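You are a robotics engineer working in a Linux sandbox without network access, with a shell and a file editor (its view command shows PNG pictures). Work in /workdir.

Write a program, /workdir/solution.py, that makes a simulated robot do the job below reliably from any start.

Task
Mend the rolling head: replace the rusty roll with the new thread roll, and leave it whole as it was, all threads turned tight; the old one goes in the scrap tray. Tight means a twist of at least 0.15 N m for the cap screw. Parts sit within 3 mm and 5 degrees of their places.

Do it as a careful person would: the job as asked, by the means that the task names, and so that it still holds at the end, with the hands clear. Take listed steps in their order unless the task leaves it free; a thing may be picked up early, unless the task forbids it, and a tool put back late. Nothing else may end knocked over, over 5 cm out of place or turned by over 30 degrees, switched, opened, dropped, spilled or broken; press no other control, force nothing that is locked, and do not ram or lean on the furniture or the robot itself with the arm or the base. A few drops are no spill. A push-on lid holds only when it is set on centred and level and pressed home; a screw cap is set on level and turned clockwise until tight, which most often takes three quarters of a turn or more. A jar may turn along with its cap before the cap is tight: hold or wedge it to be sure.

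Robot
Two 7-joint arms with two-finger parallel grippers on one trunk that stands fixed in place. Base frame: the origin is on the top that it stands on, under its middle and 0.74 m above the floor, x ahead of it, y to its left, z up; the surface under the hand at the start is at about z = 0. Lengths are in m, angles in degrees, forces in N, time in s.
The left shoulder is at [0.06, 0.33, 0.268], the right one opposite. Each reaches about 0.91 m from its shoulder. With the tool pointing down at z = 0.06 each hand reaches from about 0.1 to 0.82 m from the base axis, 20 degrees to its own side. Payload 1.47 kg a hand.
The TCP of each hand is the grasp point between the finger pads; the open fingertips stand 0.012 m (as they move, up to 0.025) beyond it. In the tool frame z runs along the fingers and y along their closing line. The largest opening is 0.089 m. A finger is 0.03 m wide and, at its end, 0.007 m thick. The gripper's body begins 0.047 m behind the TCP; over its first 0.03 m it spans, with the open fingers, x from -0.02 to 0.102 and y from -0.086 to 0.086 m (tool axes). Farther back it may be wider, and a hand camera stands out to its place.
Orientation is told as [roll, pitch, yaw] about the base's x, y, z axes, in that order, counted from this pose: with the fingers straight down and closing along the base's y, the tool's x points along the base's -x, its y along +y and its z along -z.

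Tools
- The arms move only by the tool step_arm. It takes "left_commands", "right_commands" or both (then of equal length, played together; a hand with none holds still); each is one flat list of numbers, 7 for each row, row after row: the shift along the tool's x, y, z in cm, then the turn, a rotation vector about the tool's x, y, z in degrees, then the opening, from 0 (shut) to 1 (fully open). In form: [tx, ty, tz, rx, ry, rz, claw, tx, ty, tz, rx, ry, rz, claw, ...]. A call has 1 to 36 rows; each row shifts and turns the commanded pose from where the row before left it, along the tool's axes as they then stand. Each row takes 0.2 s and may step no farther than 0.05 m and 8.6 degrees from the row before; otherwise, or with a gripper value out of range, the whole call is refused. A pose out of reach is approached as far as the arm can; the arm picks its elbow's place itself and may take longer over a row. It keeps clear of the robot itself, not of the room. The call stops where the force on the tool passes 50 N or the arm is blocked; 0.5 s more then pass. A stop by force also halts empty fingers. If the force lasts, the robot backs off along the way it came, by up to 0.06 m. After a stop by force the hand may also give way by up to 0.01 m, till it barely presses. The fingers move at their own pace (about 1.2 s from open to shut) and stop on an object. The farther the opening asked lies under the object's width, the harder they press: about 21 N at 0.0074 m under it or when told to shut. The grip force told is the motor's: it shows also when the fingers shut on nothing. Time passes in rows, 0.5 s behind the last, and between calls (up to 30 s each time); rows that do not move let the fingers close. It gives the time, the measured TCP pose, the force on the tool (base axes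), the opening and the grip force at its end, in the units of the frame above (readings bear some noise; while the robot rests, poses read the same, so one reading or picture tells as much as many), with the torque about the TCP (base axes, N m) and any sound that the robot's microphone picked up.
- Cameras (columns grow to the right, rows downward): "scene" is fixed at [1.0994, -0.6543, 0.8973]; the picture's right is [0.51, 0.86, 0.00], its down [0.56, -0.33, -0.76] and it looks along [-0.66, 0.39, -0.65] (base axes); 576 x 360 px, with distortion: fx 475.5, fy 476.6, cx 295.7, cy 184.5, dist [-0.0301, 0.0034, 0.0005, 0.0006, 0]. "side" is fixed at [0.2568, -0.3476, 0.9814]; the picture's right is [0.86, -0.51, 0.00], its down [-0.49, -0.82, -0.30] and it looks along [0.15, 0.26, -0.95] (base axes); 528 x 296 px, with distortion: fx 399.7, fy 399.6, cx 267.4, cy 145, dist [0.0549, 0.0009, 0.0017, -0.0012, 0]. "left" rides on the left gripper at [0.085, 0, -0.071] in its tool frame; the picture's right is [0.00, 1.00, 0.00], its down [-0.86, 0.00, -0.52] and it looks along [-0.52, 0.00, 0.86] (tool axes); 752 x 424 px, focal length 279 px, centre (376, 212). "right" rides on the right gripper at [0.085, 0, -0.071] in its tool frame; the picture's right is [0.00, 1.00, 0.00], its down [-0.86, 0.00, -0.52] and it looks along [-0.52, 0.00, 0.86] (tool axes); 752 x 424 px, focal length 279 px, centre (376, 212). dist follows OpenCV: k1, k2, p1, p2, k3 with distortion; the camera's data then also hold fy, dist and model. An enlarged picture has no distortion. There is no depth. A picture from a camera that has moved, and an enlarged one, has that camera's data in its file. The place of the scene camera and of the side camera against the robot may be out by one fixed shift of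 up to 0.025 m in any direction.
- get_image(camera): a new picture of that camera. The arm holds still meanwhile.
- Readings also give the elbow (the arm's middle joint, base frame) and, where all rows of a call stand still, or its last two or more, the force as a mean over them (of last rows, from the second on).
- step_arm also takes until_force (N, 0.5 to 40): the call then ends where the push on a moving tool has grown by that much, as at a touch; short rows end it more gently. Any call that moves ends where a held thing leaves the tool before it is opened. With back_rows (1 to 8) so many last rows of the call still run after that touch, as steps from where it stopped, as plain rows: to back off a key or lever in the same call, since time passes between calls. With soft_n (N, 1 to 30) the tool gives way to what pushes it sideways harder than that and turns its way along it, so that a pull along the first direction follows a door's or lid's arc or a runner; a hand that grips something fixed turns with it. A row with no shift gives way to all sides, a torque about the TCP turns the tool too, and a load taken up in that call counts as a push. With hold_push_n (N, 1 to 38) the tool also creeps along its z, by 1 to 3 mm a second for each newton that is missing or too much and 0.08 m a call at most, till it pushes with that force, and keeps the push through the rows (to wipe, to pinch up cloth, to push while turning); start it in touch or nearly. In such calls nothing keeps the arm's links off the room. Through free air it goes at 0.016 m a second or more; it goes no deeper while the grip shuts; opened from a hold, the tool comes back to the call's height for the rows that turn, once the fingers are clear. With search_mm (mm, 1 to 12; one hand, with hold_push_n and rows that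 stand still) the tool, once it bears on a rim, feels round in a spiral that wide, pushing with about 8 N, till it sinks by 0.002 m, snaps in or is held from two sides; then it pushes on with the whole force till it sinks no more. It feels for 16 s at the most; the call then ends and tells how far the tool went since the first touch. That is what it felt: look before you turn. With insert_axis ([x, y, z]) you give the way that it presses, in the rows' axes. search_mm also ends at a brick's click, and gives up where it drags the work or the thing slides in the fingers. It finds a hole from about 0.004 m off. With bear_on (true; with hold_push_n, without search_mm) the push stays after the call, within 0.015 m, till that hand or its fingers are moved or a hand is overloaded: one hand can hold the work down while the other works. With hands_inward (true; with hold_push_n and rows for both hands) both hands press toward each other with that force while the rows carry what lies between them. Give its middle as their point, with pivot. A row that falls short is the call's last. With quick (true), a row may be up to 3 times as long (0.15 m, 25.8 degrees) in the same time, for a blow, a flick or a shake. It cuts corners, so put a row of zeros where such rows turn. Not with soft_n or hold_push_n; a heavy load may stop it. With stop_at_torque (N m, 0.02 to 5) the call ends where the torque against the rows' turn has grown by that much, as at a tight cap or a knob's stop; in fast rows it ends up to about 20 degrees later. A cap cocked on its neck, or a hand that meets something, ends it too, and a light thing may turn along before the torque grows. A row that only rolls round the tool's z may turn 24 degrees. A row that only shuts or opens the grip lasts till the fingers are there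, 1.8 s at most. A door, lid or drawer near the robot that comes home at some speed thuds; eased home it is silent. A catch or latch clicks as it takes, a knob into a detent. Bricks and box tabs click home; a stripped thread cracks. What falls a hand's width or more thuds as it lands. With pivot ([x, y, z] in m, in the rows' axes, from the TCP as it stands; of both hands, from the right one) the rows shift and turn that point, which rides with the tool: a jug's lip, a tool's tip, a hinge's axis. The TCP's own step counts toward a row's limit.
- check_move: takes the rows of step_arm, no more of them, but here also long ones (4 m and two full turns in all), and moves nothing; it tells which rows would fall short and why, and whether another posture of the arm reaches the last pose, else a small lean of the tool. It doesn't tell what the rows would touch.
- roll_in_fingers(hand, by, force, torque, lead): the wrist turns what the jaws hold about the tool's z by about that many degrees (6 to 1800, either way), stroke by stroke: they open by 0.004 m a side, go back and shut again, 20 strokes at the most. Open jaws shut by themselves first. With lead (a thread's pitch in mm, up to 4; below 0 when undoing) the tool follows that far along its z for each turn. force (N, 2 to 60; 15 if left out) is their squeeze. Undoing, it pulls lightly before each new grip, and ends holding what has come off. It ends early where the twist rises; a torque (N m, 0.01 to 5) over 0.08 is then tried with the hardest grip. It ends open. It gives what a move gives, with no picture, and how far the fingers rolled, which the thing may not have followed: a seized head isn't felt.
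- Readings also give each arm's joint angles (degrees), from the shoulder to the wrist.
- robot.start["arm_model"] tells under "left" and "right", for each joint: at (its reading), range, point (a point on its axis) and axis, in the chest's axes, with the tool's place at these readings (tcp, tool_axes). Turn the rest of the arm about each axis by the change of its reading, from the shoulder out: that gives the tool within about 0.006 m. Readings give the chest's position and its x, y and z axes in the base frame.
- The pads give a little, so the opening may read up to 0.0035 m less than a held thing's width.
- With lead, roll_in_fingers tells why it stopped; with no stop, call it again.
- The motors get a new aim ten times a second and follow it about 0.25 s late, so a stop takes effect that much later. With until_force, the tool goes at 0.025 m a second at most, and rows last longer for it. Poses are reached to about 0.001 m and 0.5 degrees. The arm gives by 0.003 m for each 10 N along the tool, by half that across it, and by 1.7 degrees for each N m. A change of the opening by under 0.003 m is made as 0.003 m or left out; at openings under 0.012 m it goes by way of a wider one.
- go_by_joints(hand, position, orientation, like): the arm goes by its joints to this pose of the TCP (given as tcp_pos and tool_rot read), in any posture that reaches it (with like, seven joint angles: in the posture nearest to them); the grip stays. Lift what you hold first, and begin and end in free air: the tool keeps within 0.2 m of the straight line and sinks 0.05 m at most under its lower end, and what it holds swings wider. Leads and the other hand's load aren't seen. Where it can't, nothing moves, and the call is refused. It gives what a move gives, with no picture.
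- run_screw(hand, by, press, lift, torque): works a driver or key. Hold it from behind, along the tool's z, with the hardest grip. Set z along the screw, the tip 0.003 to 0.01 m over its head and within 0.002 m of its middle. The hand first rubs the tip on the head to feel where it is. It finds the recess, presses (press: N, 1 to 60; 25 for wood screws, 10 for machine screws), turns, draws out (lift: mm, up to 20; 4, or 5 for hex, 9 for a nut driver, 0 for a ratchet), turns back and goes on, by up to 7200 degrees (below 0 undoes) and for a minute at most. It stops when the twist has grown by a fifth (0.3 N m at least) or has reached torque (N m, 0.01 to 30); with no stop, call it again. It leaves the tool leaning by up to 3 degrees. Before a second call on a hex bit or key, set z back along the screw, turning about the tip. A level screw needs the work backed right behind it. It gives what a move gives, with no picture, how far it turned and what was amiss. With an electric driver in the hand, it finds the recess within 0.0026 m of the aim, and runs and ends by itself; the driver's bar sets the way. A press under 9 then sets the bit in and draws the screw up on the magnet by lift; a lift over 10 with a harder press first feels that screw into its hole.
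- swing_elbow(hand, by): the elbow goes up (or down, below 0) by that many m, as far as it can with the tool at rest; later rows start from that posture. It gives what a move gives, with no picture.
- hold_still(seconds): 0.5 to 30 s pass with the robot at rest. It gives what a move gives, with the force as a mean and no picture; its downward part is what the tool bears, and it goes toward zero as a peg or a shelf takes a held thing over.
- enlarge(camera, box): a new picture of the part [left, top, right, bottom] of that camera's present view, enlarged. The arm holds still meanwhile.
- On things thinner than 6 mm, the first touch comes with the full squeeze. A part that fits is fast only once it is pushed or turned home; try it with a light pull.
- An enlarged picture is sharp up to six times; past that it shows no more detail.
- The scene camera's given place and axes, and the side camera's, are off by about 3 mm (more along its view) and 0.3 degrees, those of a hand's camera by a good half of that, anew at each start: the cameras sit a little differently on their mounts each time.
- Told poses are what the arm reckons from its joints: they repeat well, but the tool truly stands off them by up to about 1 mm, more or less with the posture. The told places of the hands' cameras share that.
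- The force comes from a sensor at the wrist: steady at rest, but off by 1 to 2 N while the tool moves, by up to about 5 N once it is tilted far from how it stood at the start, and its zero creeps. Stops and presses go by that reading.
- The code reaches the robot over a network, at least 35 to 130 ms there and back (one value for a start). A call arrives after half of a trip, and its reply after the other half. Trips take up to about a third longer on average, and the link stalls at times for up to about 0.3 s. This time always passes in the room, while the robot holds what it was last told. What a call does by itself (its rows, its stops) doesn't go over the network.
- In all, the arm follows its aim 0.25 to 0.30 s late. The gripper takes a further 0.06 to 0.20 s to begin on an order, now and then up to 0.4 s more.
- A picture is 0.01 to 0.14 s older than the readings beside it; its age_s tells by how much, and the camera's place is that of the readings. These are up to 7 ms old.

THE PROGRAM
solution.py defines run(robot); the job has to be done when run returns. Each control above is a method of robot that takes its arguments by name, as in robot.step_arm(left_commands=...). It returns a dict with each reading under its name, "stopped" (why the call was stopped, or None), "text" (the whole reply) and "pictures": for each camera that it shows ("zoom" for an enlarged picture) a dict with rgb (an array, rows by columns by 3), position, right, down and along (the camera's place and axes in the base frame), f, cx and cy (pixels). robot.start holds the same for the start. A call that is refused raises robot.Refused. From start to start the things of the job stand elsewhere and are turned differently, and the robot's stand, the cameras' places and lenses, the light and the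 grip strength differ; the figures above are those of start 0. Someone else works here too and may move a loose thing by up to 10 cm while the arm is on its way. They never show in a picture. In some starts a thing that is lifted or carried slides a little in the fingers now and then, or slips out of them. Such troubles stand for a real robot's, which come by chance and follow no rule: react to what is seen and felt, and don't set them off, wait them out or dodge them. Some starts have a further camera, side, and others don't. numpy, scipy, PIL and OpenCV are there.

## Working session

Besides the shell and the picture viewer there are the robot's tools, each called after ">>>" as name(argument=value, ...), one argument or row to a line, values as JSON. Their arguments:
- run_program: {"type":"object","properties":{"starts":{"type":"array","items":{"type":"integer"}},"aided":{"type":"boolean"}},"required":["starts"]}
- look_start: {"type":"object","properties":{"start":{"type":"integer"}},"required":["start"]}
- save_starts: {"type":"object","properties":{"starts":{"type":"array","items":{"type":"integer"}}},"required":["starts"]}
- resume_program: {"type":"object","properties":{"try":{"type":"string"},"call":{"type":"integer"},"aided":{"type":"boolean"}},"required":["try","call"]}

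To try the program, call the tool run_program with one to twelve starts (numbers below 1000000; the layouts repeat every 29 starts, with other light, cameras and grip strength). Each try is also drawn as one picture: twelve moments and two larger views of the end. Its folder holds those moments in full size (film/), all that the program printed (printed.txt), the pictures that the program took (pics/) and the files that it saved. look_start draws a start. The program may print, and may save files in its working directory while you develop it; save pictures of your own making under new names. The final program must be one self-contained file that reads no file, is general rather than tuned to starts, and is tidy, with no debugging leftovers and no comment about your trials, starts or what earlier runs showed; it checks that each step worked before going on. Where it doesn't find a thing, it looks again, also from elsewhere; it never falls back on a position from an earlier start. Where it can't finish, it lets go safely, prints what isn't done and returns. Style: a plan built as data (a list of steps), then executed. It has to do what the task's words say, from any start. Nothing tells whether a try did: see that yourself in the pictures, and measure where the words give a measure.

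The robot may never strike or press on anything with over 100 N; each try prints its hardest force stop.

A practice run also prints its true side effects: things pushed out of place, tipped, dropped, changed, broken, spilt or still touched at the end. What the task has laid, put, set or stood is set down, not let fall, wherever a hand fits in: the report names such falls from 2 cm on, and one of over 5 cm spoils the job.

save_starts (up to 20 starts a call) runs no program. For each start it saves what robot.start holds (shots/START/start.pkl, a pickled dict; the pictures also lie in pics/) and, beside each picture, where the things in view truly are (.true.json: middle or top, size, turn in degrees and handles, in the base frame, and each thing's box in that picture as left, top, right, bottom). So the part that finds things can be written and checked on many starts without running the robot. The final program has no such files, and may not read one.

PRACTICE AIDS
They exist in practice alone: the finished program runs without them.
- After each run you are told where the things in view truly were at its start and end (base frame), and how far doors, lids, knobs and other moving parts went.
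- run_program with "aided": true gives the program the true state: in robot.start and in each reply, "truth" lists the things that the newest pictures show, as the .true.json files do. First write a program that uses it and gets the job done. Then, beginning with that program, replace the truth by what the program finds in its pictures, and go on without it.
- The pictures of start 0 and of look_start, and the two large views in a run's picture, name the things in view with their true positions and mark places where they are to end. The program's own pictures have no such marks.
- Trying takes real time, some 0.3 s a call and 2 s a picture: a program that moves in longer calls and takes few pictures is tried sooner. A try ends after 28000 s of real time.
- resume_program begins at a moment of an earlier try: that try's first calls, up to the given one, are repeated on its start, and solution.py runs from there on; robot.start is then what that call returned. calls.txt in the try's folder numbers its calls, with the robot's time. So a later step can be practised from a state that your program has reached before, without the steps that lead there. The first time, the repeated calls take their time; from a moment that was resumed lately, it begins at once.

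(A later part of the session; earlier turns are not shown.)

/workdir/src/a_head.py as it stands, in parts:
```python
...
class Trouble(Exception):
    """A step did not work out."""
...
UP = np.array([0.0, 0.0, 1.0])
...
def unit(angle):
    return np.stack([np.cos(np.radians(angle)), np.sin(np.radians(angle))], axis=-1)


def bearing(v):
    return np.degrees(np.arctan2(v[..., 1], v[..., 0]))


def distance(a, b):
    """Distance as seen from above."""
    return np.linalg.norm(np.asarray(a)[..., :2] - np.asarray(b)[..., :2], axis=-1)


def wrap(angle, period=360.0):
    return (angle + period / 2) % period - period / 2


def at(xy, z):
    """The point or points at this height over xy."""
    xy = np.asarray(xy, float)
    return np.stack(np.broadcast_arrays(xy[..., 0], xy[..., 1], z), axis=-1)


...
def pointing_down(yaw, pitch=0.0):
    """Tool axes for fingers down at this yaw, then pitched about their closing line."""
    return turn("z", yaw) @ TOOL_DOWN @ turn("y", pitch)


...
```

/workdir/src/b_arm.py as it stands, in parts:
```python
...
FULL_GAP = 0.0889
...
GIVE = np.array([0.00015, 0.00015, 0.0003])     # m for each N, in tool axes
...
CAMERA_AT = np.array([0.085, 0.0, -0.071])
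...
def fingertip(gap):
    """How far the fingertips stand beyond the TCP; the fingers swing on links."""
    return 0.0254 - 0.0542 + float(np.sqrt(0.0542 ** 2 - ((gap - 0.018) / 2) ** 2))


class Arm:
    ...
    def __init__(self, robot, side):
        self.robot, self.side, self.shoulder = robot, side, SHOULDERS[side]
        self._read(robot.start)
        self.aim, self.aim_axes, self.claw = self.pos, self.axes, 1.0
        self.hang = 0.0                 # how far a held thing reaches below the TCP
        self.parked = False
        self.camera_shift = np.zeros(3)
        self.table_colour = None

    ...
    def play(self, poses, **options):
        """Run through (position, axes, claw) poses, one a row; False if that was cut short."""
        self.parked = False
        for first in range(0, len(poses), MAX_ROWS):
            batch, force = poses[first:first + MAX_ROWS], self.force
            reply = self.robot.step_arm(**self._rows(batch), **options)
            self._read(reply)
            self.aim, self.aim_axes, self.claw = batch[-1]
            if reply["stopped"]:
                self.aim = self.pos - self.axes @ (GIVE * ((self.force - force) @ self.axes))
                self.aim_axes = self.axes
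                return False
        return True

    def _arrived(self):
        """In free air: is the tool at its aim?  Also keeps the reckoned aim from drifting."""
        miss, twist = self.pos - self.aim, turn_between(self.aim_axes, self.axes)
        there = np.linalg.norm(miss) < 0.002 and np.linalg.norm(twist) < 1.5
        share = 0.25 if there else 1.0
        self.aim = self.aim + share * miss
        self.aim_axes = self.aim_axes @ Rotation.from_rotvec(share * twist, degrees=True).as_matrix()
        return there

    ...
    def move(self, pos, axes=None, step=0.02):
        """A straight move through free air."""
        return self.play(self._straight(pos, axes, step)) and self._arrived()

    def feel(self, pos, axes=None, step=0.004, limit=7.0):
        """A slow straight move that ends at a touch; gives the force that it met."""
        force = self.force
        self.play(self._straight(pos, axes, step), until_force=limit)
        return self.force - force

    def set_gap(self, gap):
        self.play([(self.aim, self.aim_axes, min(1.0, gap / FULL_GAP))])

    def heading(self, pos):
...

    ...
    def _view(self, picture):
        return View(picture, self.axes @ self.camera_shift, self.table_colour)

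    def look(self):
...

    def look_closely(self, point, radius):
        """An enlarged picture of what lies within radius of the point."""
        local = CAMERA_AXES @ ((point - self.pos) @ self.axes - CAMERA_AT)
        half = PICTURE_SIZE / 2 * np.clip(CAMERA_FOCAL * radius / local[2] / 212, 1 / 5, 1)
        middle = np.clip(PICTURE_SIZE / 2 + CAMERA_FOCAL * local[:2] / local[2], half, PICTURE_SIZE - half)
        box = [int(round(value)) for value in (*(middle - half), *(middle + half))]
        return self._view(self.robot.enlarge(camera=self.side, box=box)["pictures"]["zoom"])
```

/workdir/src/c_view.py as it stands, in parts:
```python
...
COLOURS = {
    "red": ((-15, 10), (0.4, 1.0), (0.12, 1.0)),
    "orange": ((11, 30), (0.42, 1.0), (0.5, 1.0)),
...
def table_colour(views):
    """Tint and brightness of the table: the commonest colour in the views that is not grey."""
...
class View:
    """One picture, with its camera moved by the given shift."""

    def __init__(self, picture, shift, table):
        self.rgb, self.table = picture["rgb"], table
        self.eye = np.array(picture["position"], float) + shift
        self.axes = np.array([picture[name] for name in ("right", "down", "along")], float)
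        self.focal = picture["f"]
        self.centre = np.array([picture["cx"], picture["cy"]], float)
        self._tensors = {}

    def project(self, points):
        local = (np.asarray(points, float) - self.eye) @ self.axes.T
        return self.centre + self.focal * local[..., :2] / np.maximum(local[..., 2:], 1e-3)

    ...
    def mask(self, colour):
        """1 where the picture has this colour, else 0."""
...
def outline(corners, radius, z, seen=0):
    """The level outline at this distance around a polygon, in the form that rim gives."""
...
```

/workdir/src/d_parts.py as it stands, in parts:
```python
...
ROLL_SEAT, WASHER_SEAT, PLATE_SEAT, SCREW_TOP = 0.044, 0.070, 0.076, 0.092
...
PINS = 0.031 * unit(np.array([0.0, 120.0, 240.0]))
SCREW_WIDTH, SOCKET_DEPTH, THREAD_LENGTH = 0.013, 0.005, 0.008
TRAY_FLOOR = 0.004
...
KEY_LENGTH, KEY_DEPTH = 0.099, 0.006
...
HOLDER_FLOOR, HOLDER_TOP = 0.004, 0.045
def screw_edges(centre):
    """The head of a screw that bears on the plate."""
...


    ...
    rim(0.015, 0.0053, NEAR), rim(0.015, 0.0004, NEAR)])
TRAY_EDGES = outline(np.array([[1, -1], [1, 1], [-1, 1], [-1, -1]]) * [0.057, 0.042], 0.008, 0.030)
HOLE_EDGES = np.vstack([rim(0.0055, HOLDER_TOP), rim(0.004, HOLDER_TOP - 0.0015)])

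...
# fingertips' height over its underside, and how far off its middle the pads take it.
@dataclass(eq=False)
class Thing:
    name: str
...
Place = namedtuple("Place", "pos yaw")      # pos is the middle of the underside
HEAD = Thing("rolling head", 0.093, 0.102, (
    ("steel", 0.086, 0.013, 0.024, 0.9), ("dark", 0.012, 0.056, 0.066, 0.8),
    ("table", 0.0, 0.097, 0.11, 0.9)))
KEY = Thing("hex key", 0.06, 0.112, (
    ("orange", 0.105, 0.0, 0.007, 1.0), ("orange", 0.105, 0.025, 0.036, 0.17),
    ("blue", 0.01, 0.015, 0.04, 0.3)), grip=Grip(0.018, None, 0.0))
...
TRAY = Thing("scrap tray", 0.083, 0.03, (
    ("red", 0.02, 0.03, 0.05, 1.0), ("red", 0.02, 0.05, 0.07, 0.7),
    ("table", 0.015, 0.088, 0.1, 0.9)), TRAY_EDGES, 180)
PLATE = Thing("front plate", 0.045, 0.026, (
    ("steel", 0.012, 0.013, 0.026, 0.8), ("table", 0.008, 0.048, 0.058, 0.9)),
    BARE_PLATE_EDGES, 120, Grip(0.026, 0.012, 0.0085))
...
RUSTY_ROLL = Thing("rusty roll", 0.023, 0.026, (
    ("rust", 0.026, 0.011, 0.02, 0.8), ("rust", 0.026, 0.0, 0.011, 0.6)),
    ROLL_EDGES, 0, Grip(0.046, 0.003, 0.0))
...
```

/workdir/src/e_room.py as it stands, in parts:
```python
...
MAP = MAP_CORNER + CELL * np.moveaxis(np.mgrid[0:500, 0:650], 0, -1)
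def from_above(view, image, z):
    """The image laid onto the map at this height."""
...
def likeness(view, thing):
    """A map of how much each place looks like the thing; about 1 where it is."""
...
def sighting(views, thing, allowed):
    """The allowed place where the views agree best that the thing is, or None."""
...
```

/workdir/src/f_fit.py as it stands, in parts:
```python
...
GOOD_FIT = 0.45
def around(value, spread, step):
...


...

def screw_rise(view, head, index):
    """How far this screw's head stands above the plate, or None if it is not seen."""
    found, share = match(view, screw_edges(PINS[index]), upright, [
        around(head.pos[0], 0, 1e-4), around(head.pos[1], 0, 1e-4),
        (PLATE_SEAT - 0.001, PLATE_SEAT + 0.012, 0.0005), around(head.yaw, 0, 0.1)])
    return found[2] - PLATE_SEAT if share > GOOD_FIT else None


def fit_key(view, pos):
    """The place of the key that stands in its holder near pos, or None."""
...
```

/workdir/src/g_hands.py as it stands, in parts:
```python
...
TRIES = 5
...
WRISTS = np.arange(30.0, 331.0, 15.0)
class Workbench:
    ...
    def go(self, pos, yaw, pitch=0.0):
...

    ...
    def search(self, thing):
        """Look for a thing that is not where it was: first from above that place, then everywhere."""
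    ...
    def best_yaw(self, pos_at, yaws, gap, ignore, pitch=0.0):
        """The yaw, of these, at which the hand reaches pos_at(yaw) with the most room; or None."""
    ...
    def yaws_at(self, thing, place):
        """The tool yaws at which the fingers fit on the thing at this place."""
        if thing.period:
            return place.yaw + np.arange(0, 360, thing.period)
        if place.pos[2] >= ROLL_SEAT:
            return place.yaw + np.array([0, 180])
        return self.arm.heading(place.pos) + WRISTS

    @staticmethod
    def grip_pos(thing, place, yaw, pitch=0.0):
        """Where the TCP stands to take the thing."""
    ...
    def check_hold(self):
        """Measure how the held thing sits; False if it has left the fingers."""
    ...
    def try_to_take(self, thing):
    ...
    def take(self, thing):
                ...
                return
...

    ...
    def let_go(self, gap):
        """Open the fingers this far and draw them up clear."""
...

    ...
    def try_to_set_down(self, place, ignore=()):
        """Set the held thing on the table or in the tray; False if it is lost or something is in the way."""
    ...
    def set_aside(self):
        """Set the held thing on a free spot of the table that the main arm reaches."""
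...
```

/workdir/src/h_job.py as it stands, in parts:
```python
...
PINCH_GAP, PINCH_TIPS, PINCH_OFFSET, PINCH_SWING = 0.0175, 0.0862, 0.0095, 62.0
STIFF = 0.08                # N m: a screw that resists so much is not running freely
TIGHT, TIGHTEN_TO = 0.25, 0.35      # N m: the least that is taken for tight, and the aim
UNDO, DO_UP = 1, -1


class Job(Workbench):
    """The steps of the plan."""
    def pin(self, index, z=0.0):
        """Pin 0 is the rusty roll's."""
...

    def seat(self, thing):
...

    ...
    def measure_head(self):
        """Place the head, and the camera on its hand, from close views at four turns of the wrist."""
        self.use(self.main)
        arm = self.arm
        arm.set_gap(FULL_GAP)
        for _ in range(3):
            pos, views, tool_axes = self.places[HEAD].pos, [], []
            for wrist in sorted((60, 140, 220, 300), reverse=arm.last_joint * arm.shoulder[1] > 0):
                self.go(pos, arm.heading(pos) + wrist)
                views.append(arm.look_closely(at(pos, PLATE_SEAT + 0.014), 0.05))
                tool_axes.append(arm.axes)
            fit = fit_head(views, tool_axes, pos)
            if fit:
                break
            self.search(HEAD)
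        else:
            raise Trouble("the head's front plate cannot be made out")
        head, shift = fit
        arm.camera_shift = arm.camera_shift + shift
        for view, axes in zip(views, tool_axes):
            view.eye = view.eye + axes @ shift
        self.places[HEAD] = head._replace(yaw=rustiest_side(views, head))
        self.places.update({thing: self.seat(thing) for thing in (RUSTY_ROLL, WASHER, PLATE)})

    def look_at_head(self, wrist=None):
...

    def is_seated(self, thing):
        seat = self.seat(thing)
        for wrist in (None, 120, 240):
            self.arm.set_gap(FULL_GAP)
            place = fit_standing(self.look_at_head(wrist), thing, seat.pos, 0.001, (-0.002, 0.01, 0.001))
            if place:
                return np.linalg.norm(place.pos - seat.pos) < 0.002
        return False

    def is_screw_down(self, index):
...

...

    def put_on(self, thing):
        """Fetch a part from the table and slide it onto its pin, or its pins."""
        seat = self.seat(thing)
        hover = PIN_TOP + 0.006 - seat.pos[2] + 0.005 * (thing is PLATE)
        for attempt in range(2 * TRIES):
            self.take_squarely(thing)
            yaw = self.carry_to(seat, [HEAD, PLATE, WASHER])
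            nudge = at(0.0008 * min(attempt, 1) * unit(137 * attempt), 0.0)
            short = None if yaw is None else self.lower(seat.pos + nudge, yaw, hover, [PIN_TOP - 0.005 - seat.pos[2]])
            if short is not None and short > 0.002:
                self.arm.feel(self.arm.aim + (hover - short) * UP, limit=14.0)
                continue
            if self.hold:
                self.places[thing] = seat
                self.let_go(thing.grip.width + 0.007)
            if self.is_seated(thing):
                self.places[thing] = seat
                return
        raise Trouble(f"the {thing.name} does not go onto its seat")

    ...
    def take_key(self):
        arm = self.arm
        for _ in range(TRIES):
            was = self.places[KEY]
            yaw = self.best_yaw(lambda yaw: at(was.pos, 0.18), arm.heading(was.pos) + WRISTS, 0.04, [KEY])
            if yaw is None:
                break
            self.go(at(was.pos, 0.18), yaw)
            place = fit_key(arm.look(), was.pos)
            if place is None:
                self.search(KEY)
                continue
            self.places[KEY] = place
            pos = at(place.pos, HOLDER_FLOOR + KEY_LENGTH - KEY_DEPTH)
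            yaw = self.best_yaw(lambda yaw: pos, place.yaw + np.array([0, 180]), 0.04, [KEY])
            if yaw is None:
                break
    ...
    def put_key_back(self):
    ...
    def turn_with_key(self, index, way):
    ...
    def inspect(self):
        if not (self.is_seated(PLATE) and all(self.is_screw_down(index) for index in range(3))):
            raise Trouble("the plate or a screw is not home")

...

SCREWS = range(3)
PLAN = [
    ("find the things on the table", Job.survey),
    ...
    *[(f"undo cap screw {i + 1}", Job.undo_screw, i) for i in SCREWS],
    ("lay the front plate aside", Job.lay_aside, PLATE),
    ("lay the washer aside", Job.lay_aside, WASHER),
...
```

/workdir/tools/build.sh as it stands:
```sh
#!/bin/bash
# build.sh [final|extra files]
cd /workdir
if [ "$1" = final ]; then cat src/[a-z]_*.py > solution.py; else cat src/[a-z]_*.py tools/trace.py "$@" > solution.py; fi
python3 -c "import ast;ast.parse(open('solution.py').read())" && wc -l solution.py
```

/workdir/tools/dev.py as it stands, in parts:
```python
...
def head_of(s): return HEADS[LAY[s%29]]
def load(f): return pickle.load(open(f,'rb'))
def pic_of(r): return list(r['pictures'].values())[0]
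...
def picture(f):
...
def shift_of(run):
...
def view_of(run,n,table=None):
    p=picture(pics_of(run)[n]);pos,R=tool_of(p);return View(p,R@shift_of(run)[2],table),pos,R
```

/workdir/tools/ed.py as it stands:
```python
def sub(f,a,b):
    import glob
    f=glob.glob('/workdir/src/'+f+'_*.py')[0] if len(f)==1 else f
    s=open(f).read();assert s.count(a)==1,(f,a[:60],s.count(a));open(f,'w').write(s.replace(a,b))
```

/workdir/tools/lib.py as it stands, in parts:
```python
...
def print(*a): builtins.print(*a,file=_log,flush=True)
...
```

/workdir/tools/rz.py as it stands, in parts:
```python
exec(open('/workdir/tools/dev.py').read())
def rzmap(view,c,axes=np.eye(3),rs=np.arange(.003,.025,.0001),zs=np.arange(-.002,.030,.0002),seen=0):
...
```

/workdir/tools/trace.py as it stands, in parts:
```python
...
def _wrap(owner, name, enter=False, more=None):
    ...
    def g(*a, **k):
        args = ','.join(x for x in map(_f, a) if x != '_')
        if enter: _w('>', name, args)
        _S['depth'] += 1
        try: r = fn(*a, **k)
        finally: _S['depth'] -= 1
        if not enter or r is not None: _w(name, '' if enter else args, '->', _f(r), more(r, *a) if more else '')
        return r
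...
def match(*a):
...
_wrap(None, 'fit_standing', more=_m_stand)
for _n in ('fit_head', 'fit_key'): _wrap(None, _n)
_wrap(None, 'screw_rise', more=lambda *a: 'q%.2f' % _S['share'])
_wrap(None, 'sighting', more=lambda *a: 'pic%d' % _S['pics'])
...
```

```bash
cd /workdir && python3 - <<'EOF'
exec(open('tools/ed.py').read())
# camera place from the tool's reading
sub('b','self.camera_shift = np.zeros(3)','self.camera_at = CAMERA_AT')
sub('b','return View(picture, self.axes @ self.camera_shift, self.table_colour)','return View(picture, self.pos + self.axes @ self.camera_at, self.table_colour)')
sub('c','''    """One picture, with its camera moved by the given shift."""

    def __init__(self, picture, shift, table):
        self.rgb, self.table = picture["rgb"], table
        self.eye = np.array(picture["position"], float) + shift
''','''    """One picture, the place that it was taken from, and the table's colour in that camera."""

    def __init__(self, picture, eye, table):
        self.rgb, self.eye, self.table = picture["rgb"], eye, table
''')
sub('h','arm.camera_shift = arm.camera_shift + shift','arm.camera_at = arm.camera_at + shift')
sub('c','"red": ((-15, 10), (0.4, 1.0), (0.12, 1.0)),','"red": ((-20, 11), (0.26, 1.0), (0.08, 1.0)),')
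# aim trimming in contact
sub('b','''                self.aim = self.pos - self.axes @ (GIVE * ((self.force - force) @ self.axes))
''','''                self.aim = self.pos - self.given(force)
''')
sub('b','''    def _arrived(self):
''','''    def given(self, rest):
        """How far the tool has given way to the force that has come on top of rest."""
        return self.axes @ (GIVE * ((self.force - rest) @ self.axes))

    def _arrived(self):
''')
# tray and key from their colour patch
s=open('src/f_fit.py').read()
a=s.index('def screw_rise');b=s.index('@dataclass\nclass Hold')
s=s[:a]+'''def fit_rise(view, edges, seat):
    """How far a part stands above this seat, or None if it is not seen there."""
    (x, y, z), yaw = seat
    found, share = match(view, edges, upright, [
        around(x, 0, 1e-4), around(y, 0, 1e-4), (z - 0.002, z + 0.012, 0.0005), around(yaw, 0, 0.1)])
    return found[2] - z if share > GOOD_FIT else None


def fit_oblong(view, thing, pos):
    """The place and long way of the key's handle or of the tray, from its colour near pos; or None."""
    colour, z, length, width = OBLONGS[thing]
    coloured = ndimage.binary_opening(from_above(view, view.mask(colour), z) > 0.5)
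    patches, _ = ndimage.label(coloured)
    near = patches[coloured & (distance(MAP, pos) < width / 2 + 0.006)]
    if not len(near):
        return None
    cells = MAP[patches == np.bincount(near).argmax()]
    middle, sides, yaw = cv2.minAreaRect(cells.astype(np.float32))
    if np.abs(np.sort(sides) - [width, length]).max() > 0.016:
        return None
    return Place(at(middle, 0.0), yaw + 90 * (sides[1] > sides[0]))


'''+s[b:]
open('src/f_fit.py','w').write(s)
sub('d','''TRAY_EDGES = outline(np.array([[1, -1], [1, 1], [-1, 1], [-1, -1]]) * [0.057, 0.042], 0.008, 0.030)
''','')
sub('d','''("table", 0.015, 0.088, 0.1, 0.9)), TRAY_EDGES, 180)''','''("table", 0.015, 0.088, 0.1, 0.9)), period=180)''')
open('src/d_parts.py','a').write('''# The coloured oblongs that show from above: colour, height, length and width.
OBLONGS = {KEY: ("handle", HOLDER_FLOOR + KEY_LENGTH, 0.076, 0.018), TRAY: ("red", 0.03, 0.13, 0.1)}
''')
sub('tools/dev.py','return View(p,R@shift_of(run)[2],table),pos,R','return View(p,p["position"]+R@shift_of(run)[2],table),pos,R')
EOF
python3 - <<'EOF'
exec(open('/workdir/tools/dev.py').read())
for run,n,c in (('018_start6',32,(.315,.326)),('018_start6',36,(.315,.326)),('018_start8',26,(.55,.279)),('018_start8',30,(.55,.279)),('018_start2',24,(.443,.287)),('018_start2',28,(.444,.281))):
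    v,pos,R=view_of(run,n);v.table=table_colour([v])
    print(run,fit_oblong(v,TRAY,np.array(c)),likeness(v,TRAY).max().round(2),likeness(v,RUSTY_ROLL)[distance(MAP,c)<.05].max().round(2))
for s in (9,4,6,8,12,16,21,13,15,22):
    r=load(f'runs/015_start{s}/k0.pkl');p=pic_of(r);v=View(p,p['position'],None);v.table=table_colour([v])
    t=[t for t in r['truth'] if 'key' in t['name']][0]
    f=fit_oblong(v,KEY,np.array(t['centre']));print(s,f and (np.round((f.pos-t['centre'])[:2]*1e3,1),round(wrap(f.yaw-head_of(s)[2],180),1)))
EOF
```

```text
018_start6 Place(pos=array([0.31469232, 0.32646152, 0.        ]), yaw=33.6900634765625) 1.05 0.0
018_start6 Place(pos=array([0.31492305, 0.32661536, 0.        ]), yaw=33.69007873535156) 0.96 1.3
018_start8 Place(pos=array([0.55212682, 0.27914321, 0.        ]), yaw=25.277719497680664) 1.05 0.0
018_start8 Place(pos=array([0.55202949, 0.27901366, 0.        ]), yaw=24.90472984313965) 1.04 1.27
018_start2 Place(pos=array([0.44499996, 0.28799999, 0.        ]), yaw=18.43494415283203) 1.05 -0.0
018_start2 Place(pos=array([0.44629753, 0.28269523, 0.        ]), yaw=17.744680404663086) 1.03 1.04
9 (array([1., 4.]), 0.0)
4 (array([0.5, 3.5]), 0.0)
6 (array([0.5, 0.5]), 0.0)
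8 (array([ 3., -2.]), 0.0)
12 (array([2.5, 0.5]), 0.0)
16 (array([-2.5,  0.5]), 0.0)
21 (array([1.5, 0.5]), 0.0)
13 (array([-0.5,  0.5]), 0.0)
15 (array([4.5, 0.5]), 0.0)
22 (array([-0.5,  0.5]), 0.0)
```

```bash
cd /workdir && python3 - <<'EOF'
exec(open('tools/ed.py').read())
sub('f','''    coloured = ndimage.binary_opening(from_above(view, view.mask(colour), z) > 0.5)
''','''    coloured = ndimage.binary_opening(ndimage.binary_fill_holes(from_above(view, view.mask(colour), z) > 0.5))
''')
sub('f','''    middle, sides, yaw = cv2.minAreaRect(cells.astype(np.float32))
    if np.abs(np.sort(sides) - [width, length]).max() > 0.016:
        return None
    return Place(at(middle, 0.0), yaw + 90 * (sides[1] > sides[0]))
''','''    spreads, ways = np.linalg.eigh(np.cov(cells.T))
    if np.abs(np.sqrt(12 * spreads) - [width, length]).max() > 0.016:
        return None
    return Place(at(cells.mean(0), 0.0), bearing(ways[:, 1]))
''')
s=open('src/h_job.py').read()
a=s.index('    def is_seated');b=s.index('    def put_on')
s=s[:a]+'''    def rise(self, edges, seat):
        """How far a part of the head stands above its seat; infinite if no view shows it there."""
        for wrist in (None, 120, 240):
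            rise = fit_rise(self.look_at_head(wrist), edges, seat)
            if rise is not None:
                return rise
        return np.inf

    def is_seated(self, thing):
        self.arm.set_gap(FULL_GAP)
        return self.rise(thing.edges, self.seat(thing)) < 0.002

    def screw_rise(self, index):
        return self.rise(screw_edges(PINS[index]), self.seat(PLATE))

    # Screws, by the fingers.

    def twist(self, index, rest):
        """The torque on the hand about this screw, counted from the (force, moment) at rest."""
        force, moment = self.arm.force - rest[0], self.arm.moment - rest[1]
        return float((moment + np.cross(self.arm.pos - self.pin(index), force))[2])

    def spin(self, index, way, travel):
        """Turn a screw about this far along its thread.  Tells the end: "free", "stiff" or "turning".

        The pads hold the head near their edge so that they swing clear of the plate's boss.
        Each stroke ends with a light pull when undoing, and with a light push otherwise.
        """
        arm, screw, outward = self.arm, self.pin(index), self.places[HEAD].yaw + 120 * index
        yaw = min(outward, outward + 180, key=lambda yaw: abs(arm.wrist(screw, yaw) - 180))
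        ajar, draw_by = PINCH_GAP / FULL_GAP, 0.003 if way == UNDO else -0.001

        def pose(swing, lift=0.0):
            pos = screw[:2] + PINCH_OFFSET * unit(outward + swing)
            return at(pos, PINCH_TIPS + fingertip(SCREW_WIDTH) + lift), pointing_down(yaw + swing)

        self.go(pose(0)[0], yaw)
        arm.set_gap(PINCH_GAP)
        arm.move(*pose(0, 0.02))
        arm.feel(*pose(0))
        if arm.pos[2] > pose(0)[0][2] + 0.002:
            self.let_go(PINCH_GAP)
            raise Trouble("the fingers do not get down beside the screw")
        rest, swing, end, stiff = (arm.force, arm.moment), 0.0, "turning", 0
        needed = travel / (THREAD_PITCH * 2 * PINCH_SWING / 360)
        for stroke in range(1, round(needed) + 7):
            back = [(*pose(angle), ajar) for angle in np.linspace(swing, -way * PINCH_SWING, 7)]
            swing = way * PINCH_SWING
            forth = [(*pose(swing * (2 * share - 1), draw_by * share), 0.0) for share in np.linspace(0, 1, 7)]
            if not arm.play([(arm.aim, arm.aim_axes, ajar), *back[1:], back[-1], *forth], quick=True):
                break
            given = arm.given(rest[0])
            arm.aim = (arm.aim + arm.pos - given) / 2
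            screw = screw + 0.3 * given
            stiff = stiff + 1 if -way * self.twist(index, rest) > STIFF else 0
            if stiff == 2:
                end = "stiff"
                break
            if way == UNDO and stroke >= needed and not stiff and arm.force[2] - rest[0][2] > -2.0:
                end = "free"
                break
        arm.move(arm.aim - draw_by * UP)
        self.let_go(PINCH_GAP)
        return end

    def undo_screw(self, index):
        rise = 0.0
        for _ in range(TRIES):
            end = self.spin(index, UNDO, max(THREAD_LENGTH - rise, THREAD_PITCH))
            if end == "stiff":
                self.turn_with_key(index, UNDO)
                self.put_key_back()
            rise = self.screw_rise(index)
            if end == "free" and rise > THREAD_LENGTH - 0.0015:
                return
        raise Trouble("the screw does not come out")

    def spin_in_screw(self, index):
        rise = THREAD_LENGTH
        for _ in range(TRIES):
            end = self.spin(index, DO_UP, min(rise, THREAD_LENGTH))
            rise = self.screw_rise(index)
            if rise < 0.001:
                return
            if end == "stiff":
                self.spin(index, UNDO, max(THREAD_LENGTH - rise, THREAD_PITCH))
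                rise = THREAD_LENGTH
        raise Trouble("the screw does not run in")

    # Parts.

    def lift_plate(self):
        """Take the plate, with the loose screws in it; if it stays fast, a screw needs more turns."""
        for _ in range(3):
            if self.try_to_take(PLATE) or self.places[PLATE].pos[2] < PLATE_SEAT:
                return
            for index in SCREWS:
                self.spin(index, UNDO, THREAD_PITCH)
        raise Trouble("the front plate does not come off")

    def lay_aside(self, thing):
        if not self.hold:
            self.take(thing)
        self.set_aside()

    def find_tray(self):
        """The middle of the tray's floor and the way of its long sides, as seen from above it."""
        arm = self.arm
        for _ in range(TRIES):
            above = at(self.places[TRAY].pos, 0.27)
            yaw = self.best_yaw(lambda yaw: above, arm.heading(above) + WRISTS, 0.05, [])
            if yaw is None:
                break
            self.go(above, yaw)
            place = fit_oblong(arm.look(), TRAY, above)
            if place:
                self.places[TRAY] = place
                return Place(at(place.pos, TRAY_FLOOR), place.yaw)
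            self.search(TRAY)
        raise Trouble("the scrap tray cannot be reached")

    def is_scrapped(self):
        floor = self.find_tray()
        return sighting([self.arm.look()], RUSTY_ROLL, distance(MAP, floor.pos) < 0.05) is not None

    def scrap(self, thing):
        for _ in range(TRIES):
            if not self.hold:
                self.take(thing)
            if self.arm is not self.main:
                self.set_aside()
                continue
            floor = self.find_tray()
            if self.check_hold() and self.try_to_set_down(floor, [TRAY]) and self.is_scrapped():
                return
        raise Trouble(f"the {thing.name} does not get into the tray")

'''+s[b:]
s=s.replace('fit_key(arm.look(), ','fit_oblong(arm.look(), KEY, ')
s=s.replace('all(self.is_screw_down(index) for index in range(3))','all(self.screw_rise(index) < 0.001 for index in SCREWS)')
s=s.replace('SCREWS = range(3)\nPLAN','PLAN').replace('UNDO, DO_UP = 1, -1\n','UNDO, DO_UP = 1, -1\nSCREWS = range(3)\n')
s=s.replace('''    ("lay the front plate aside"''','''    ("lift the front plate off", Job.lift_plate),
    ("lay the front plate aside"''')
open('src/h_job.py','w').write(s)
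sub('d','SCREW_WIDTH, SOCKET_DEPTH, THREAD_LENGTH = 0.013, 0.005, 0.008','SCREW_WIDTH, SOCKET_DEPTH, THREAD_LENGTH, THREAD_PITCH = 0.013, 0.005, 0.008, 0.00125')
sub('g','''            return place.yaw + np.array([0, 180])
        return self.arm.heading(place.pos) + WRISTS
''','''            return place.yaw + np.array([0, 180])
        if place.pos[2] == TRAY_FLOOR:
            return place.yaw + np.array([90, 270])
        return self.arm.heading(place.pos) + WRISTS
''')
sub('tools/trace.py',"for _n in ('fit_head', 'fit_key')","for _n in ('fit_head', 'fit_oblong')")
sub('tools/trace.py',"_wrap(None, 'screw_rise',","_wrap(None, 'fit_rise',")
sub('tools/trace.py',"'q%.2f' % _S['share'])","'q%.2f pic%d' % (_S['share'], _S['pics']))")
sub('tools/trace.py',"args = ','.join(x for x in map(_f, a) if x != '_')","args = '' if name in ('twist', 'measure', 'fit_head', 'fit_rise') else ','.join(x for x in map(_f, a) if x != '_')")
EOF
sed -i 's/CAMERA_AXES @ ((point - self.pos) @ self.axes - CAMERA_AT)/CAMERA_AXES @ ((point - self.pos) @ self.axes - self.camera_at)/' src/b_arm.py
tools/build.sh
```

```text
1497 solution.py
```

>>> run_program(
  starts=[0,2,4,9],
  aided=true,
)

```text
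start 0: the program ran to its end; ended at 1149 s after 504 calls; force stops 0; side effects: none; picture: runs/019_start0/film.png
truly, at the start (base frame, m): thread roll middle [0.233, -0.257, 0.013], turned 141.0 degrees; bronze thrust washer middle [0.367, -0.199, 0.073], turned -45.0 degrees; thread roll middle [0.419, -0.185, 0.057], turned -45.0 degrees; bronze thrust washer middle [0.419, -0.185, 0.073], turned -45.0 degrees; thread roll middle [0.381, -0.147, 0.057], turned -45.0 degrees; bronze thrust washer middle [0.381, -0.147, 0.073], turned -45.0 degrees; front plate middle [0.383, -0.182, 0.089], turned -45.0 degrees; cap screw middle [0.367, -0.199, 0.082], turned -45.0 degrees; cap screw middle [0.419, -0.185, 0.082], turned -45.0 degrees; cap screw middle [0.381, -0.147, 0.082], turned -45.0 degrees; rusty roll middle [0.367, -0.199, 0.057], turned -45.0 degrees; scrap tray top [0.226, -0.005, 0.004], turned -47.0 degrees; leaflet middle [0.615, -0.003, 0.133], turned -54.0 degrees; tee handled hex key middle [0.555, -0.301, 0.058], turned -45.0 degrees; scrap tray middle [0.226, -0.005, 0.015], turned -47.0 degrees
truly, at the end (base frame, m): thread roll middle [0.367, -0.199, 0.057], turned -106.0 degrees; thread roll middle [0.419, -0.185, 0.057], turned -45.0 degrees; bronze thrust washer middle [0.419, -0.185, 0.073], turned -45.0 degrees; thread roll middle [0.381, -0.147, 0.057], turned -45.0 degrees; bronze thrust washer middle [0.381, -0.147, 0.073], turned -45.0 degrees; front plate middle [0.384, -0.182, 0.089], turned -45.0 degrees; cap screw middle [0.367, -0.199, 0.082], turned 95.0 degrees; cap screw middle [0.419, -0.185, 0.082], turned 98.0 degrees; cap screw middle [0.381, -0.147, 0.082], turned 89.0 degrees; rusty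 roll middle [0.227, -0.003, 0.017], turned -48.0 degrees; scrap tray top [0.226, -0.005, 0.004], turned -47.0 degrees
Stopped: the key does not turn the screw.  Not done: tighten cap screw 1; tighten cap screw 2; tighten cap screw 3; put the hex key back; inspect the head; draw the hand back.

start 2: the program ran to its end; ended at 1188 s after 528 calls; force stops 0; side effects: none; picture: runs/019_start2/film.png
truly, at the start (base frame, m): thread roll middle [0.217, 0.326, 0.013], turned -120.0 degrees; bronze thrust washer middle [0.296, 0.128, 0.073], turned -135.0 degrees; thread roll middle [0.31, 0.076, 0.057], turned -135.0 degrees; bronze thrust washer middle [0.31, 0.076, 0.073], turned -135.0 degrees; thread roll middle [0.348, 0.114, 0.057], turned -135.0 degrees; bronze thrust washer middle [0.348, 0.114, 0.073], turned -135.0 degrees; front plate middle [0.313, 0.111, 0.089], turned -135.0 degrees; cap screw middle [0.296, 0.128, 0.082], turned -135.0 degrees; cap screw middle [0.31, 0.076, 0.082], turned -135.0 degrees; cap screw middle [0.348, 0.114, 0.082], turned -135.0 degrees; rusty roll middle [0.296, 0.128, 0.057], turned -135.0 degrees; scrap tray top [0.443, 0.287, 0.004], turned -162.0 degrees; leaflet middle [0.574, 0.0, 0.133], turned -135.0 degrees; tee handled hex key middle [0.194, -0.06, 0.058], turned -135.0 degrees; scrap tray middle [0.443, 0.287, 0.015], turned -162.0 degrees
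truly, at the end (base frame, m): thread roll middle [0.296, 0.128, 0.057], turned -164.0 degrees; bronze thrust washer middle [0.297, 0.128, 0.073], turned -135.0 degrees; thread roll middle [0.31, 0.076, 0.057], turned -135.0 degrees; bronze thrust washer middle [0.31, 0.076, 0.073], turned -135.0 degrees; thread roll middle [0.348, 0.114, 0.057], turned -135.0 degrees; bronze thrust washer middle [0.348, 0.114, 0.073], turned -135.0 degrees; front plate middle [0.313, 0.111, 0.089], turned -135.0 degrees; cap screw middle [0.296, 0.128, 0.082], turned 19.0 degrees; cap screw middle [0.31, 0.076, 0.082], turned 164.0 degrees; cap screw middle [0.348, 0.114, 0.082], turned -110.0 degrees; rusty roll middle [0.445, 0.286, 0.017], turned 18.0 degrees; scrap tray top [0.443, 0.287, 0.004], turned -162.0 degrees
Stopped: the key does not turn the screw.  Not done: tighten cap screw 1; tighten cap screw 2; tighten cap screw 3; put the hex key back; inspect the head; draw the hand back.

start 4: the program ran to its end; ended at 1230 s after 514 calls; force stops 0; side effects: none; picture: runs/019_start4/film.png
truly, at the start (base frame, m): thread roll middle [0.326, 0.192, 0.013], turned 141.0 degrees; bronze thrust washer middle [0.226, 0.057, 0.073], turned -135.0 degrees; thread roll middle [0.239, 0.005, 0.057], turned -135.0 degrees; bronze thrust washer middle [0.239, 0.005, 0.073], turned -135.0 degrees; thread roll middle [0.277, 0.043, 0.057], turned -135.0 degrees; bronze thrust washer middle [0.277, 0.043, 0.073], turned -135.0 degrees; front plate middle [0.242, 0.041, 0.089], turned -135.0 degrees; cap screw middle [0.226, 0.057, 0.082], turned -135.0 degrees; cap screw middle [0.239, 0.005, 0.082], turned -135.0 degrees; cap screw middle [0.277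, 0.043, 0.082], turned -135.0 degrees; rusty roll middle [0.226, 0.057, 0.057], turned -135.0 degrees; scrap tray top [0.466, 0.162, 0.004], turned -135.0 degrees; leaflet middle [0.481, -0.07, 0.133], turned -136.0 degrees; scrap tray middle [0.466, 0.162, 0.015], turned -135.0 degrees; tee handled hex key middle [0.124, -0.131, 0.058], turned -135.0 degrees
truly, at the end (base frame, m): thread roll middle [0.225, 0.057, 0.057], turned 63.0 degrees; bronze thrust washer middle [0.226, 0.057, 0.073], turned -135.0 degrees; thread roll middle [0.239, 0.005, 0.057], turned -135.0 degrees; bronze thrust washer middle [0.239, 0.005, 0.073], turned -135.0 degrees; thread roll middle [0.277, 0.043, 0.057], turned -135.0 degrees; bronze thrust washer middle [0.277, 0.043, 0.073], turned -135.0 degrees; front plate middle [0.242, 0.041, 0.089], turned -135.0 degrees; cap screw middle [0.226, 0.057, 0.082], turned 3.0 degrees; cap screw middle [0.239, 0.005, 0.082], turned -81.0 degrees; cap screw middle [0.277, 0.043, 0.082], turned 24.0 degrees; rusty roll middle [0.467, 0.162, 0.017], turned -135.0 degrees; scrap tray top [0.466, 0.162, 0.004], turned -135.0 degrees
Stopped: the key does not turn the screw.  Not done: tighten cap screw 1; tighten cap screw 2; tighten cap screw 3; put the hex key back; inspect the head; draw the hand back.

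start 9: the program ran to its end; ended at 1065 s after 472 calls; force stops 0; side effects: none; picture: runs/019_start9/film.png
truly, at the start (base frame, m): thread roll middle [0.036, -0.128, 0.013], turned -88.0 degrees; bronze thrust washer middle [0.169, -0.15, 0.073], turned -90.0 degrees; thread roll middle [0.215, -0.177, 0.057], turned -90.0 degrees; thread roll middle [0.215, -0.123, 0.057], turned -90.0 degrees; bronze thrust washer middle [0.215, -0.123, 0.073], turned -90.0 degrees; front plate middle [0.192, -0.15, 0.089], turned -90.0 degrees; cap screw middle [0.169, -0.15, 0.082], turned -90.0 degrees; cap screw middle [0.216, -0.177, 0.082], turned -90.0 degrees; cap screw middle [0.215, -0.123, 0.082], turned -90.0 degrees; rusty roll middle [0.169, -0.15, 0.057], turned -90.0 degrees; scrap tray top [0.169, 0.093, 0.004], turned -58.0 degrees; leaflet middle [0.508, -0.097, 0.133], turned -92.0 degrees; tee handled hex key middle [0.23, -0.355, 0.058], turned -90.0 degrees; scrap tray middle [0.169, 0.093, 0.015], turned -58.0 degrees
truly, at the end (base frame, m): thread roll middle [0.169, -0.15, 0.057], turned 85.0 degrees; bronze thrust washer middle [0.169, -0.15, 0.073], turned -90.0 degrees; thread roll middle [0.215, -0.177, 0.057], turned -90.0 degrees; bronze thrust washer middle [0.215, -0.177, 0.073], turned -90.0 degrees; thread roll middle [0.215, -0.123, 0.057], turned -90.0 degrees; bronze thrust washer middle [0.215, -0.123, 0.073], turned -90.0 degrees; front plate middle [0.192, -0.15, 0.089], turned -90.0 degrees; cap screw middle [0.169, -0.15, 0.082], turned 36.0 degrees; cap screw middle [0.216, -0.177, 0.082], turned 62.0 degrees; cap screw middle [0.216, -0.123, 0.082], turned 60.0 degrees; rusty roll middle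 [0.169, 0.095, 0.017], turned -58.0 degrees; scrap tray top [0.169, 0.093, 0.004], turned -58.0 degrees
Stopped: the key does not turn the screw.  Not done: tighten cap screw 1; tighten cap screw 2; tighten cap screw 3; put the hex key back; inspect the head; draw the hand back.
```

```bash
cd /workdir; cat > tools/lg.sh <<'EOF'
#!/bin/bash
# lg.sh RUN FROM TO
sed -n "/$2/,/${3:-^NEVER}/p" /workdir/runs/$1/log.txt | sed -E 's/^ *[0-9.]+ //; s/  +/ /g' | cut -c1-${4:-130}
EOF
chmod +x tools/lg.sh; tools/lg.sh 019_start0 "tighten cap screw 1" | head -50; echo; tools/lg.sh 019_start0 "put the washer on" "spin cap screw 2" | head -70
```

```text
#373 == tighten cap screw 1
#373 > take_key 
#377 fit_oblong hex_key,[558.7 -304.2 0.0] -> P([559.5 -304.1 0.0],135.9) 
#381 fit_oblong hex_key,[559.5 -304.1 0.0] -> P([554.1 -299.8 0.0],135.2) 
#383 feel [554.1 -299.8 97.0] miss [-0.5 0.4 -0.5] dF [ 0.3 0.1 -0.1] gap 39.8
#385 feel [554.1 -299.8 147.0] miss [-0.6 0.2 0.1] dF [ 0.1 -0.4 -1.2] gap 17.5
#388 measure -> True hex key [3.4 0.0 -6.1 0.6 0.0] q1.00 pic59 err [-1.8 0.3 1.0] tilt 0
#388 > try_key 0,-1,0
#391 feel [367.9 -202.1 187.9] miss [-0.1 0.1 -0.6] dF [-0.1 0.2 0. ] gap 17.5
#393 ! step_arm stopped in row 17 (right hand): the torque grew by the amount asked; the commanded pose is now the measured one
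#393 twist -> 0.0202 dF [0.1 0. 0.7] z 177.0 gap 17.5
#393 twist -> 0.0202 dF [0.1 0. 0.7] z 177.0 gap 17.5
#395 feel [365.1 -201.2 199.9] miss [-0.1 -0.3 -3.8] dF [-1.5 -1.9 -3. ] gap 17.5
#395 try_key -> False 
#399 measure -> False hex key [3.4 0.0 -6.1 0.6 0.0] q1.00 pic60 err [-1.4 0.5 -3.3] tilt 0
#401 measure -> True hex key [3.4 0.0 -9.7 0.9 0.0] q1.00 pic61 err [-1.8 0.2 0.1] tilt 0
#401 > try_key 0,-1,0
#404 feel [368.0 -202.3 184.4] miss [0.1 0.0 0.0] dF [-0.3 0.2 0.3] gap 17.5
#406 ! step_arm stopped in row 33 (right hand): the torque grew by the amount asked; the commanded pose is now the measured one
#406 twist -> 0.001948 dF [-0.5 -0.3 1.2] z 173.9 gap 17.5
#406 twist -> 0.001948 dF [-0.5 -0.3 1.2] z 173.9 gap 17.5
#408 feel [364.0 -197.8 196.4] miss [0.1 0.4 -3.7] dF [-0.2 1.3 -3. ] gap 17.5
#408 try_key -> False 
#412 measure -> True hex key [3.2 0.0 -12.8 1.8 0.0] q1.00 pic62 err [-1.2 0.2 -0.5] tilt 2
#412 > try_key 0,-1,0.0012
#415 feel [368.1 -203.5 181.3] miss [0.8 -0.3 -0.0] dF [0. 0.1 0. ] gap 17.5
#417 twist -> 0.01099 dF [-0.4 0.2 14.6] z 175.2 gap 17.5
#417 twist -> 0.01099 dF [-0.4 0.2 14.6] z 175.2 gap 17.5
#419 feel [364.8 -197.7 193.3] miss [-0.9 1.1 -5.4] dF [ 0.8 -0.1 -15. ] gap 17.5
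#419 try_key -> False 
#423 measure -> True hex key [-0.6 0.0 -10.7 4.3 0.0] q1.00 pic63 err [1.8 0.7 -5.0] tilt 3
#423 > try_key 0,-1,-0.0012
#426 feel [367.3 -197.7 183.3] miss [-0.3 0.0 -0.3] dF [0.2 0.3 0.1] gap 17.5
#428 twist -> 0.009736 dF [ 0.2 0.1 -0.1] z 174.9 gap 17.2
#428 twist -> 0.009736 dF [ 0.2 0.1 -0.1] z 174.9 gap 17.2
#430 feel [367.2 -197.5 195.3] miss [0.3 -0.0 0.3] dF [ 0.5 -0.5 -0.5] gap 17.2
#430 try_key -> False 
#433 measure -> True hex key [-1.1 0.0 -9.9 4.4 0.0] q1.00 pic64 err [1.2 0.3 -6.6] tilt 3
#433 > try_key 0,-1,0.0024
#436 feel [367.7 -200.8 184.0] miss [0.2 -0.3 0.5] dF [0.3 0. 0. ] gap 17.2
#438 twist -> -0.02023 dF [-0.1 -0.1 0. ] z 175.8 gap 17.2
#438 twist -> -0.02023 dF [-0.1 -0.1 0. ] z 175.8 gap 17.2
#440 feel [368.1 -201.3 196.0] miss [-0.8 0.7 -0.2] dF [-0.1 -0.3 -0.4] gap 17.2
#440 try_key -> False 
#443 measure -> True hex key [-1.0 0.0 -10.0 4.4 0.0] q1.00 pic65 err [1.2 0.5 -6.0] tilt 3
#443 > try_key 0,-1,-0.0024
#446 feel [367.1 -196.1 184.0] miss [-0.3 0.3 -0.6] dF [-0.3 0.4 0.1] gap 17.2
#448 twist -> 0.009744 dF [0. 0.3 0.5] z 175.3 gap 17.2
#448 twist -> 0.009744 dF [0. 0.3 0.5] z 175.3 gap 17.2
#450 feel [367.3 -196.5 196.0] miss [-0.8 0.6 -0.0] dF [-0.3 -0.1 -0.4] gap 17.2

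#203 == put the washer on
#203 > try_to_take washer
#204 choose_grip washer -> (282.9,0) 
#207 sighting (_),washer -> [378.0 -33.0] pic35
#209 fit_standing washer,[378.0 -33.0 0.0],0.008 -> P([378.1 -33.7 -1.0],0.0) q0.97 pic36 true [378.0 -34.0 0.0] tilt 0
#211 feel [378.1 -33.7 25.1] miss [0.3 -0.2 -0.3] dF [ 0. -0.5 0.5] gap 44.1
#213 feel [378.1 -33.7 40.1] miss [0.1 -0.0 0.5] dF [0. 0.1 0.2] gap 30.0
#214 measure -> True washer [-0.2 0.4 19.9 0.1 -0.0] q0.95 pic37 err [0.9 -0.5 -1.3] tilt 0
#214 try_to_take -> True 
#217 ! step_arm stopped in row 8 (right hand): the held thing left the tool; the commanded pose is now the measured one
#220 fit_rise -> None q0.17 pic38
#222 fit_rise -> None q0.25 pic39
#224 fit_rise -> None q0.20 pic40
#224 is_seated washer -> False 
#224 > try_to_take washer
#225 choose_grip washer -> (235.3,0) 
#228 sighting (_),washer -> [259.3 -171.3] pic41
#228 try_to_take -> False 
#228 > try_to_take washer
#229 choose_grip washer -> (353.5,0) 
#232 sighting (_),washer -> [258.0 -172.0] pic42
#234 fit_standing washer,[258.0 -172.0 0.0],0.008 -> P([258.4 -172.0 -0.3],0.0) q0.91 pic43 true [258.0 -172.0 0.0] tilt 0
#236 feel [258.4 -172.0 25.8] miss [0.3 -0.1 -0.5] dF [-0.1 0. -0.1] gap 44.5
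#238 feel [258.4 -172.0 40.8] miss [0.3 -0.3 -0.2] dF [ 0. -0.1 -0.3] gap 30.0
#239 measure -> True washer [-0.1 0.3 20.3 0.0 -0.0] q0.95 pic44 err [0.9 -0.1 -0.7] tilt 0
#239 try_to_take -> True 
#243 measure -> True washer [0.2 0.4 20.6 0.4 -0.0] q0.92 pic45 err [-0.0 -0.6 -1.6] tilt 0
#245 feel [366.5 -197.9 114.6] miss [0.3 0.4 0.3] dF [-0.5 0.1 -0.2] gap 30.0
#246 measure -> True washer [0.2 0.3 20.5 0.4 -0.0] q0.91 pic46 err [0.4 -0.5 -0.6] tilt 0
#247 feel [366.6 -198.0 103.5] miss [0.7 -0.3 0.5] dF [-0.4 -1.1 2.5] gap 30.0
#248 feel [366.6 -198.2 95.0] miss [0.2 -0.5 1.3] dF [-1.6 -2.6 1.4] gap 30.0
#248 lower [366.9 -198.2 70.0],225.1,0.018,(0.007) -> -0.0002396 
#253 fit_rise -> -0.000751 q0.59 pic47
#253 is_seated washer -> True 
#253 == put the front plate on
#253 > try_to_take front_plate
#254 choose_grip front_plate -> (465.1,0) 
#257 sighting (_),front_plate -> [356.0 -349.1] pic48
#259 fit_standing front_plate,[356.0 -349.1 0.0],0.008 -> P([354.9 -345.9 -0.2],105.0) q0.87 pic49 true [353.0 -338.0 0.0] tilt 0
#261 feel [352.7 -337.7 37.1] miss [0.2 0.1 -0.2] dF [-0.1 0.1 0.1] gap 33.1
#263 feel [352.7 -337.7 52.1] miss [0.4 0.1 0.6] dF [ 0.2 -0.3 -3. ] gap 26.1
#264 measure -> True front plate [8.5 0.0 11.0 -0.1 0.1] q0.79 pic50 err [-8.1 0.0 -0.3] tilt 0
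#264 try_to_take -> True 
#268 measure -> True front plate [8.5 0.3 11.3 0.3 0.1] q0.82 pic51 err [-7.6 -0.4 -0.8] tilt 1
#270 feel [383.2 -182.6 130.3] miss [0.0 -0.0 0.2] dF [ 0.1 -0.1 -0.1] gap 26.1
#271 measure -> True front plate [8.6 0.3 11.3 0.4 -0.0] q0.84 pic52 err [-7.7 0.0 -0.8] tilt 1
#272 feel [383.1 -182.6 114.4] miss [0.2 -0.2 0.0] dF [-0.3 0. 0.7] gap 26.1
#273 feel [383.0 -182.6 111.9] miss [0.6 -0.4 1.3] dF [-0.5 -0.6 3. ] gap 26.1
#273 lower [389.3 -176.8 76.0],225,0.017,(0.001) -> -0.0001982 
#278 fit_rise -> -0.0004835 q0.80 pic53
#278 is_seated front_plate -> True 
#278 == spin cap screw 1 in
#278 > spin 0,-1,0.008
#282 feel [360.8 -205.5 111.5] miss [-0.1 0.3 -0.0] dF [ 0.2 0.3 -0.1] gap 17.2
#283 twist -> -0.008972 dF [-2.3 -2.7 3.1] z 111.0 gap 12.5
#284 twist -> 0.008353 dF [0.6 0. 0.3] z 110.8 gap 12.9
#285 twist -> 0.001861 dF [-0.2 2. 2.8] z 110.9 gap 12.9
#286 twist -> 0.01419 dF [-1.1 -0.1 3.1] z 110.9 gap 12.9
#287 twist -> -0.01408 dF [-1.7 1.9 2.7] z 111.1 gap 13.3
#288 twist -> -0.01258 dF [-0.9 1.5 -0.2] z 110.5 gap 13.3
#289 twist -> -0.00173 dF [-2.1 0.8 1.9] z 110.5 gap 12.9
#290 twist -> 0.003892 dF [-2.9 0.5 2.7] z 110.6 gap 12.9
#291 twist -> 0.01205 dF [-2. 2.3 2.2] z 111.0 gap 12.9
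#292 twist -> 0.01474 dF [-3.3 0.5 3. ] z 110.8 gap 12.9
#293 twist -> -0.02153 dF [-0.9 3.4 1.3] z 110.9 gap 13.3
#294 twist -> -0.02901 dF [-1. 0.2 -0.1] z 110.4 gap 13.3
#295 twist -> 0.0008534 dF [-0.3 0. 2.7] z 111.0 gap 13.3
#296 twist -> -0.01335 dF [ 2.7 0.6 -0.3] z 110.4 gap 13.3
#297 twist -> -0.01657 dF [2.5 1. 1.9] z 110.5 gap 12.9
#298 twist -> -0.001648 dF [ 3.5 -2. 2.1] z 110.6 gap 12.9
```

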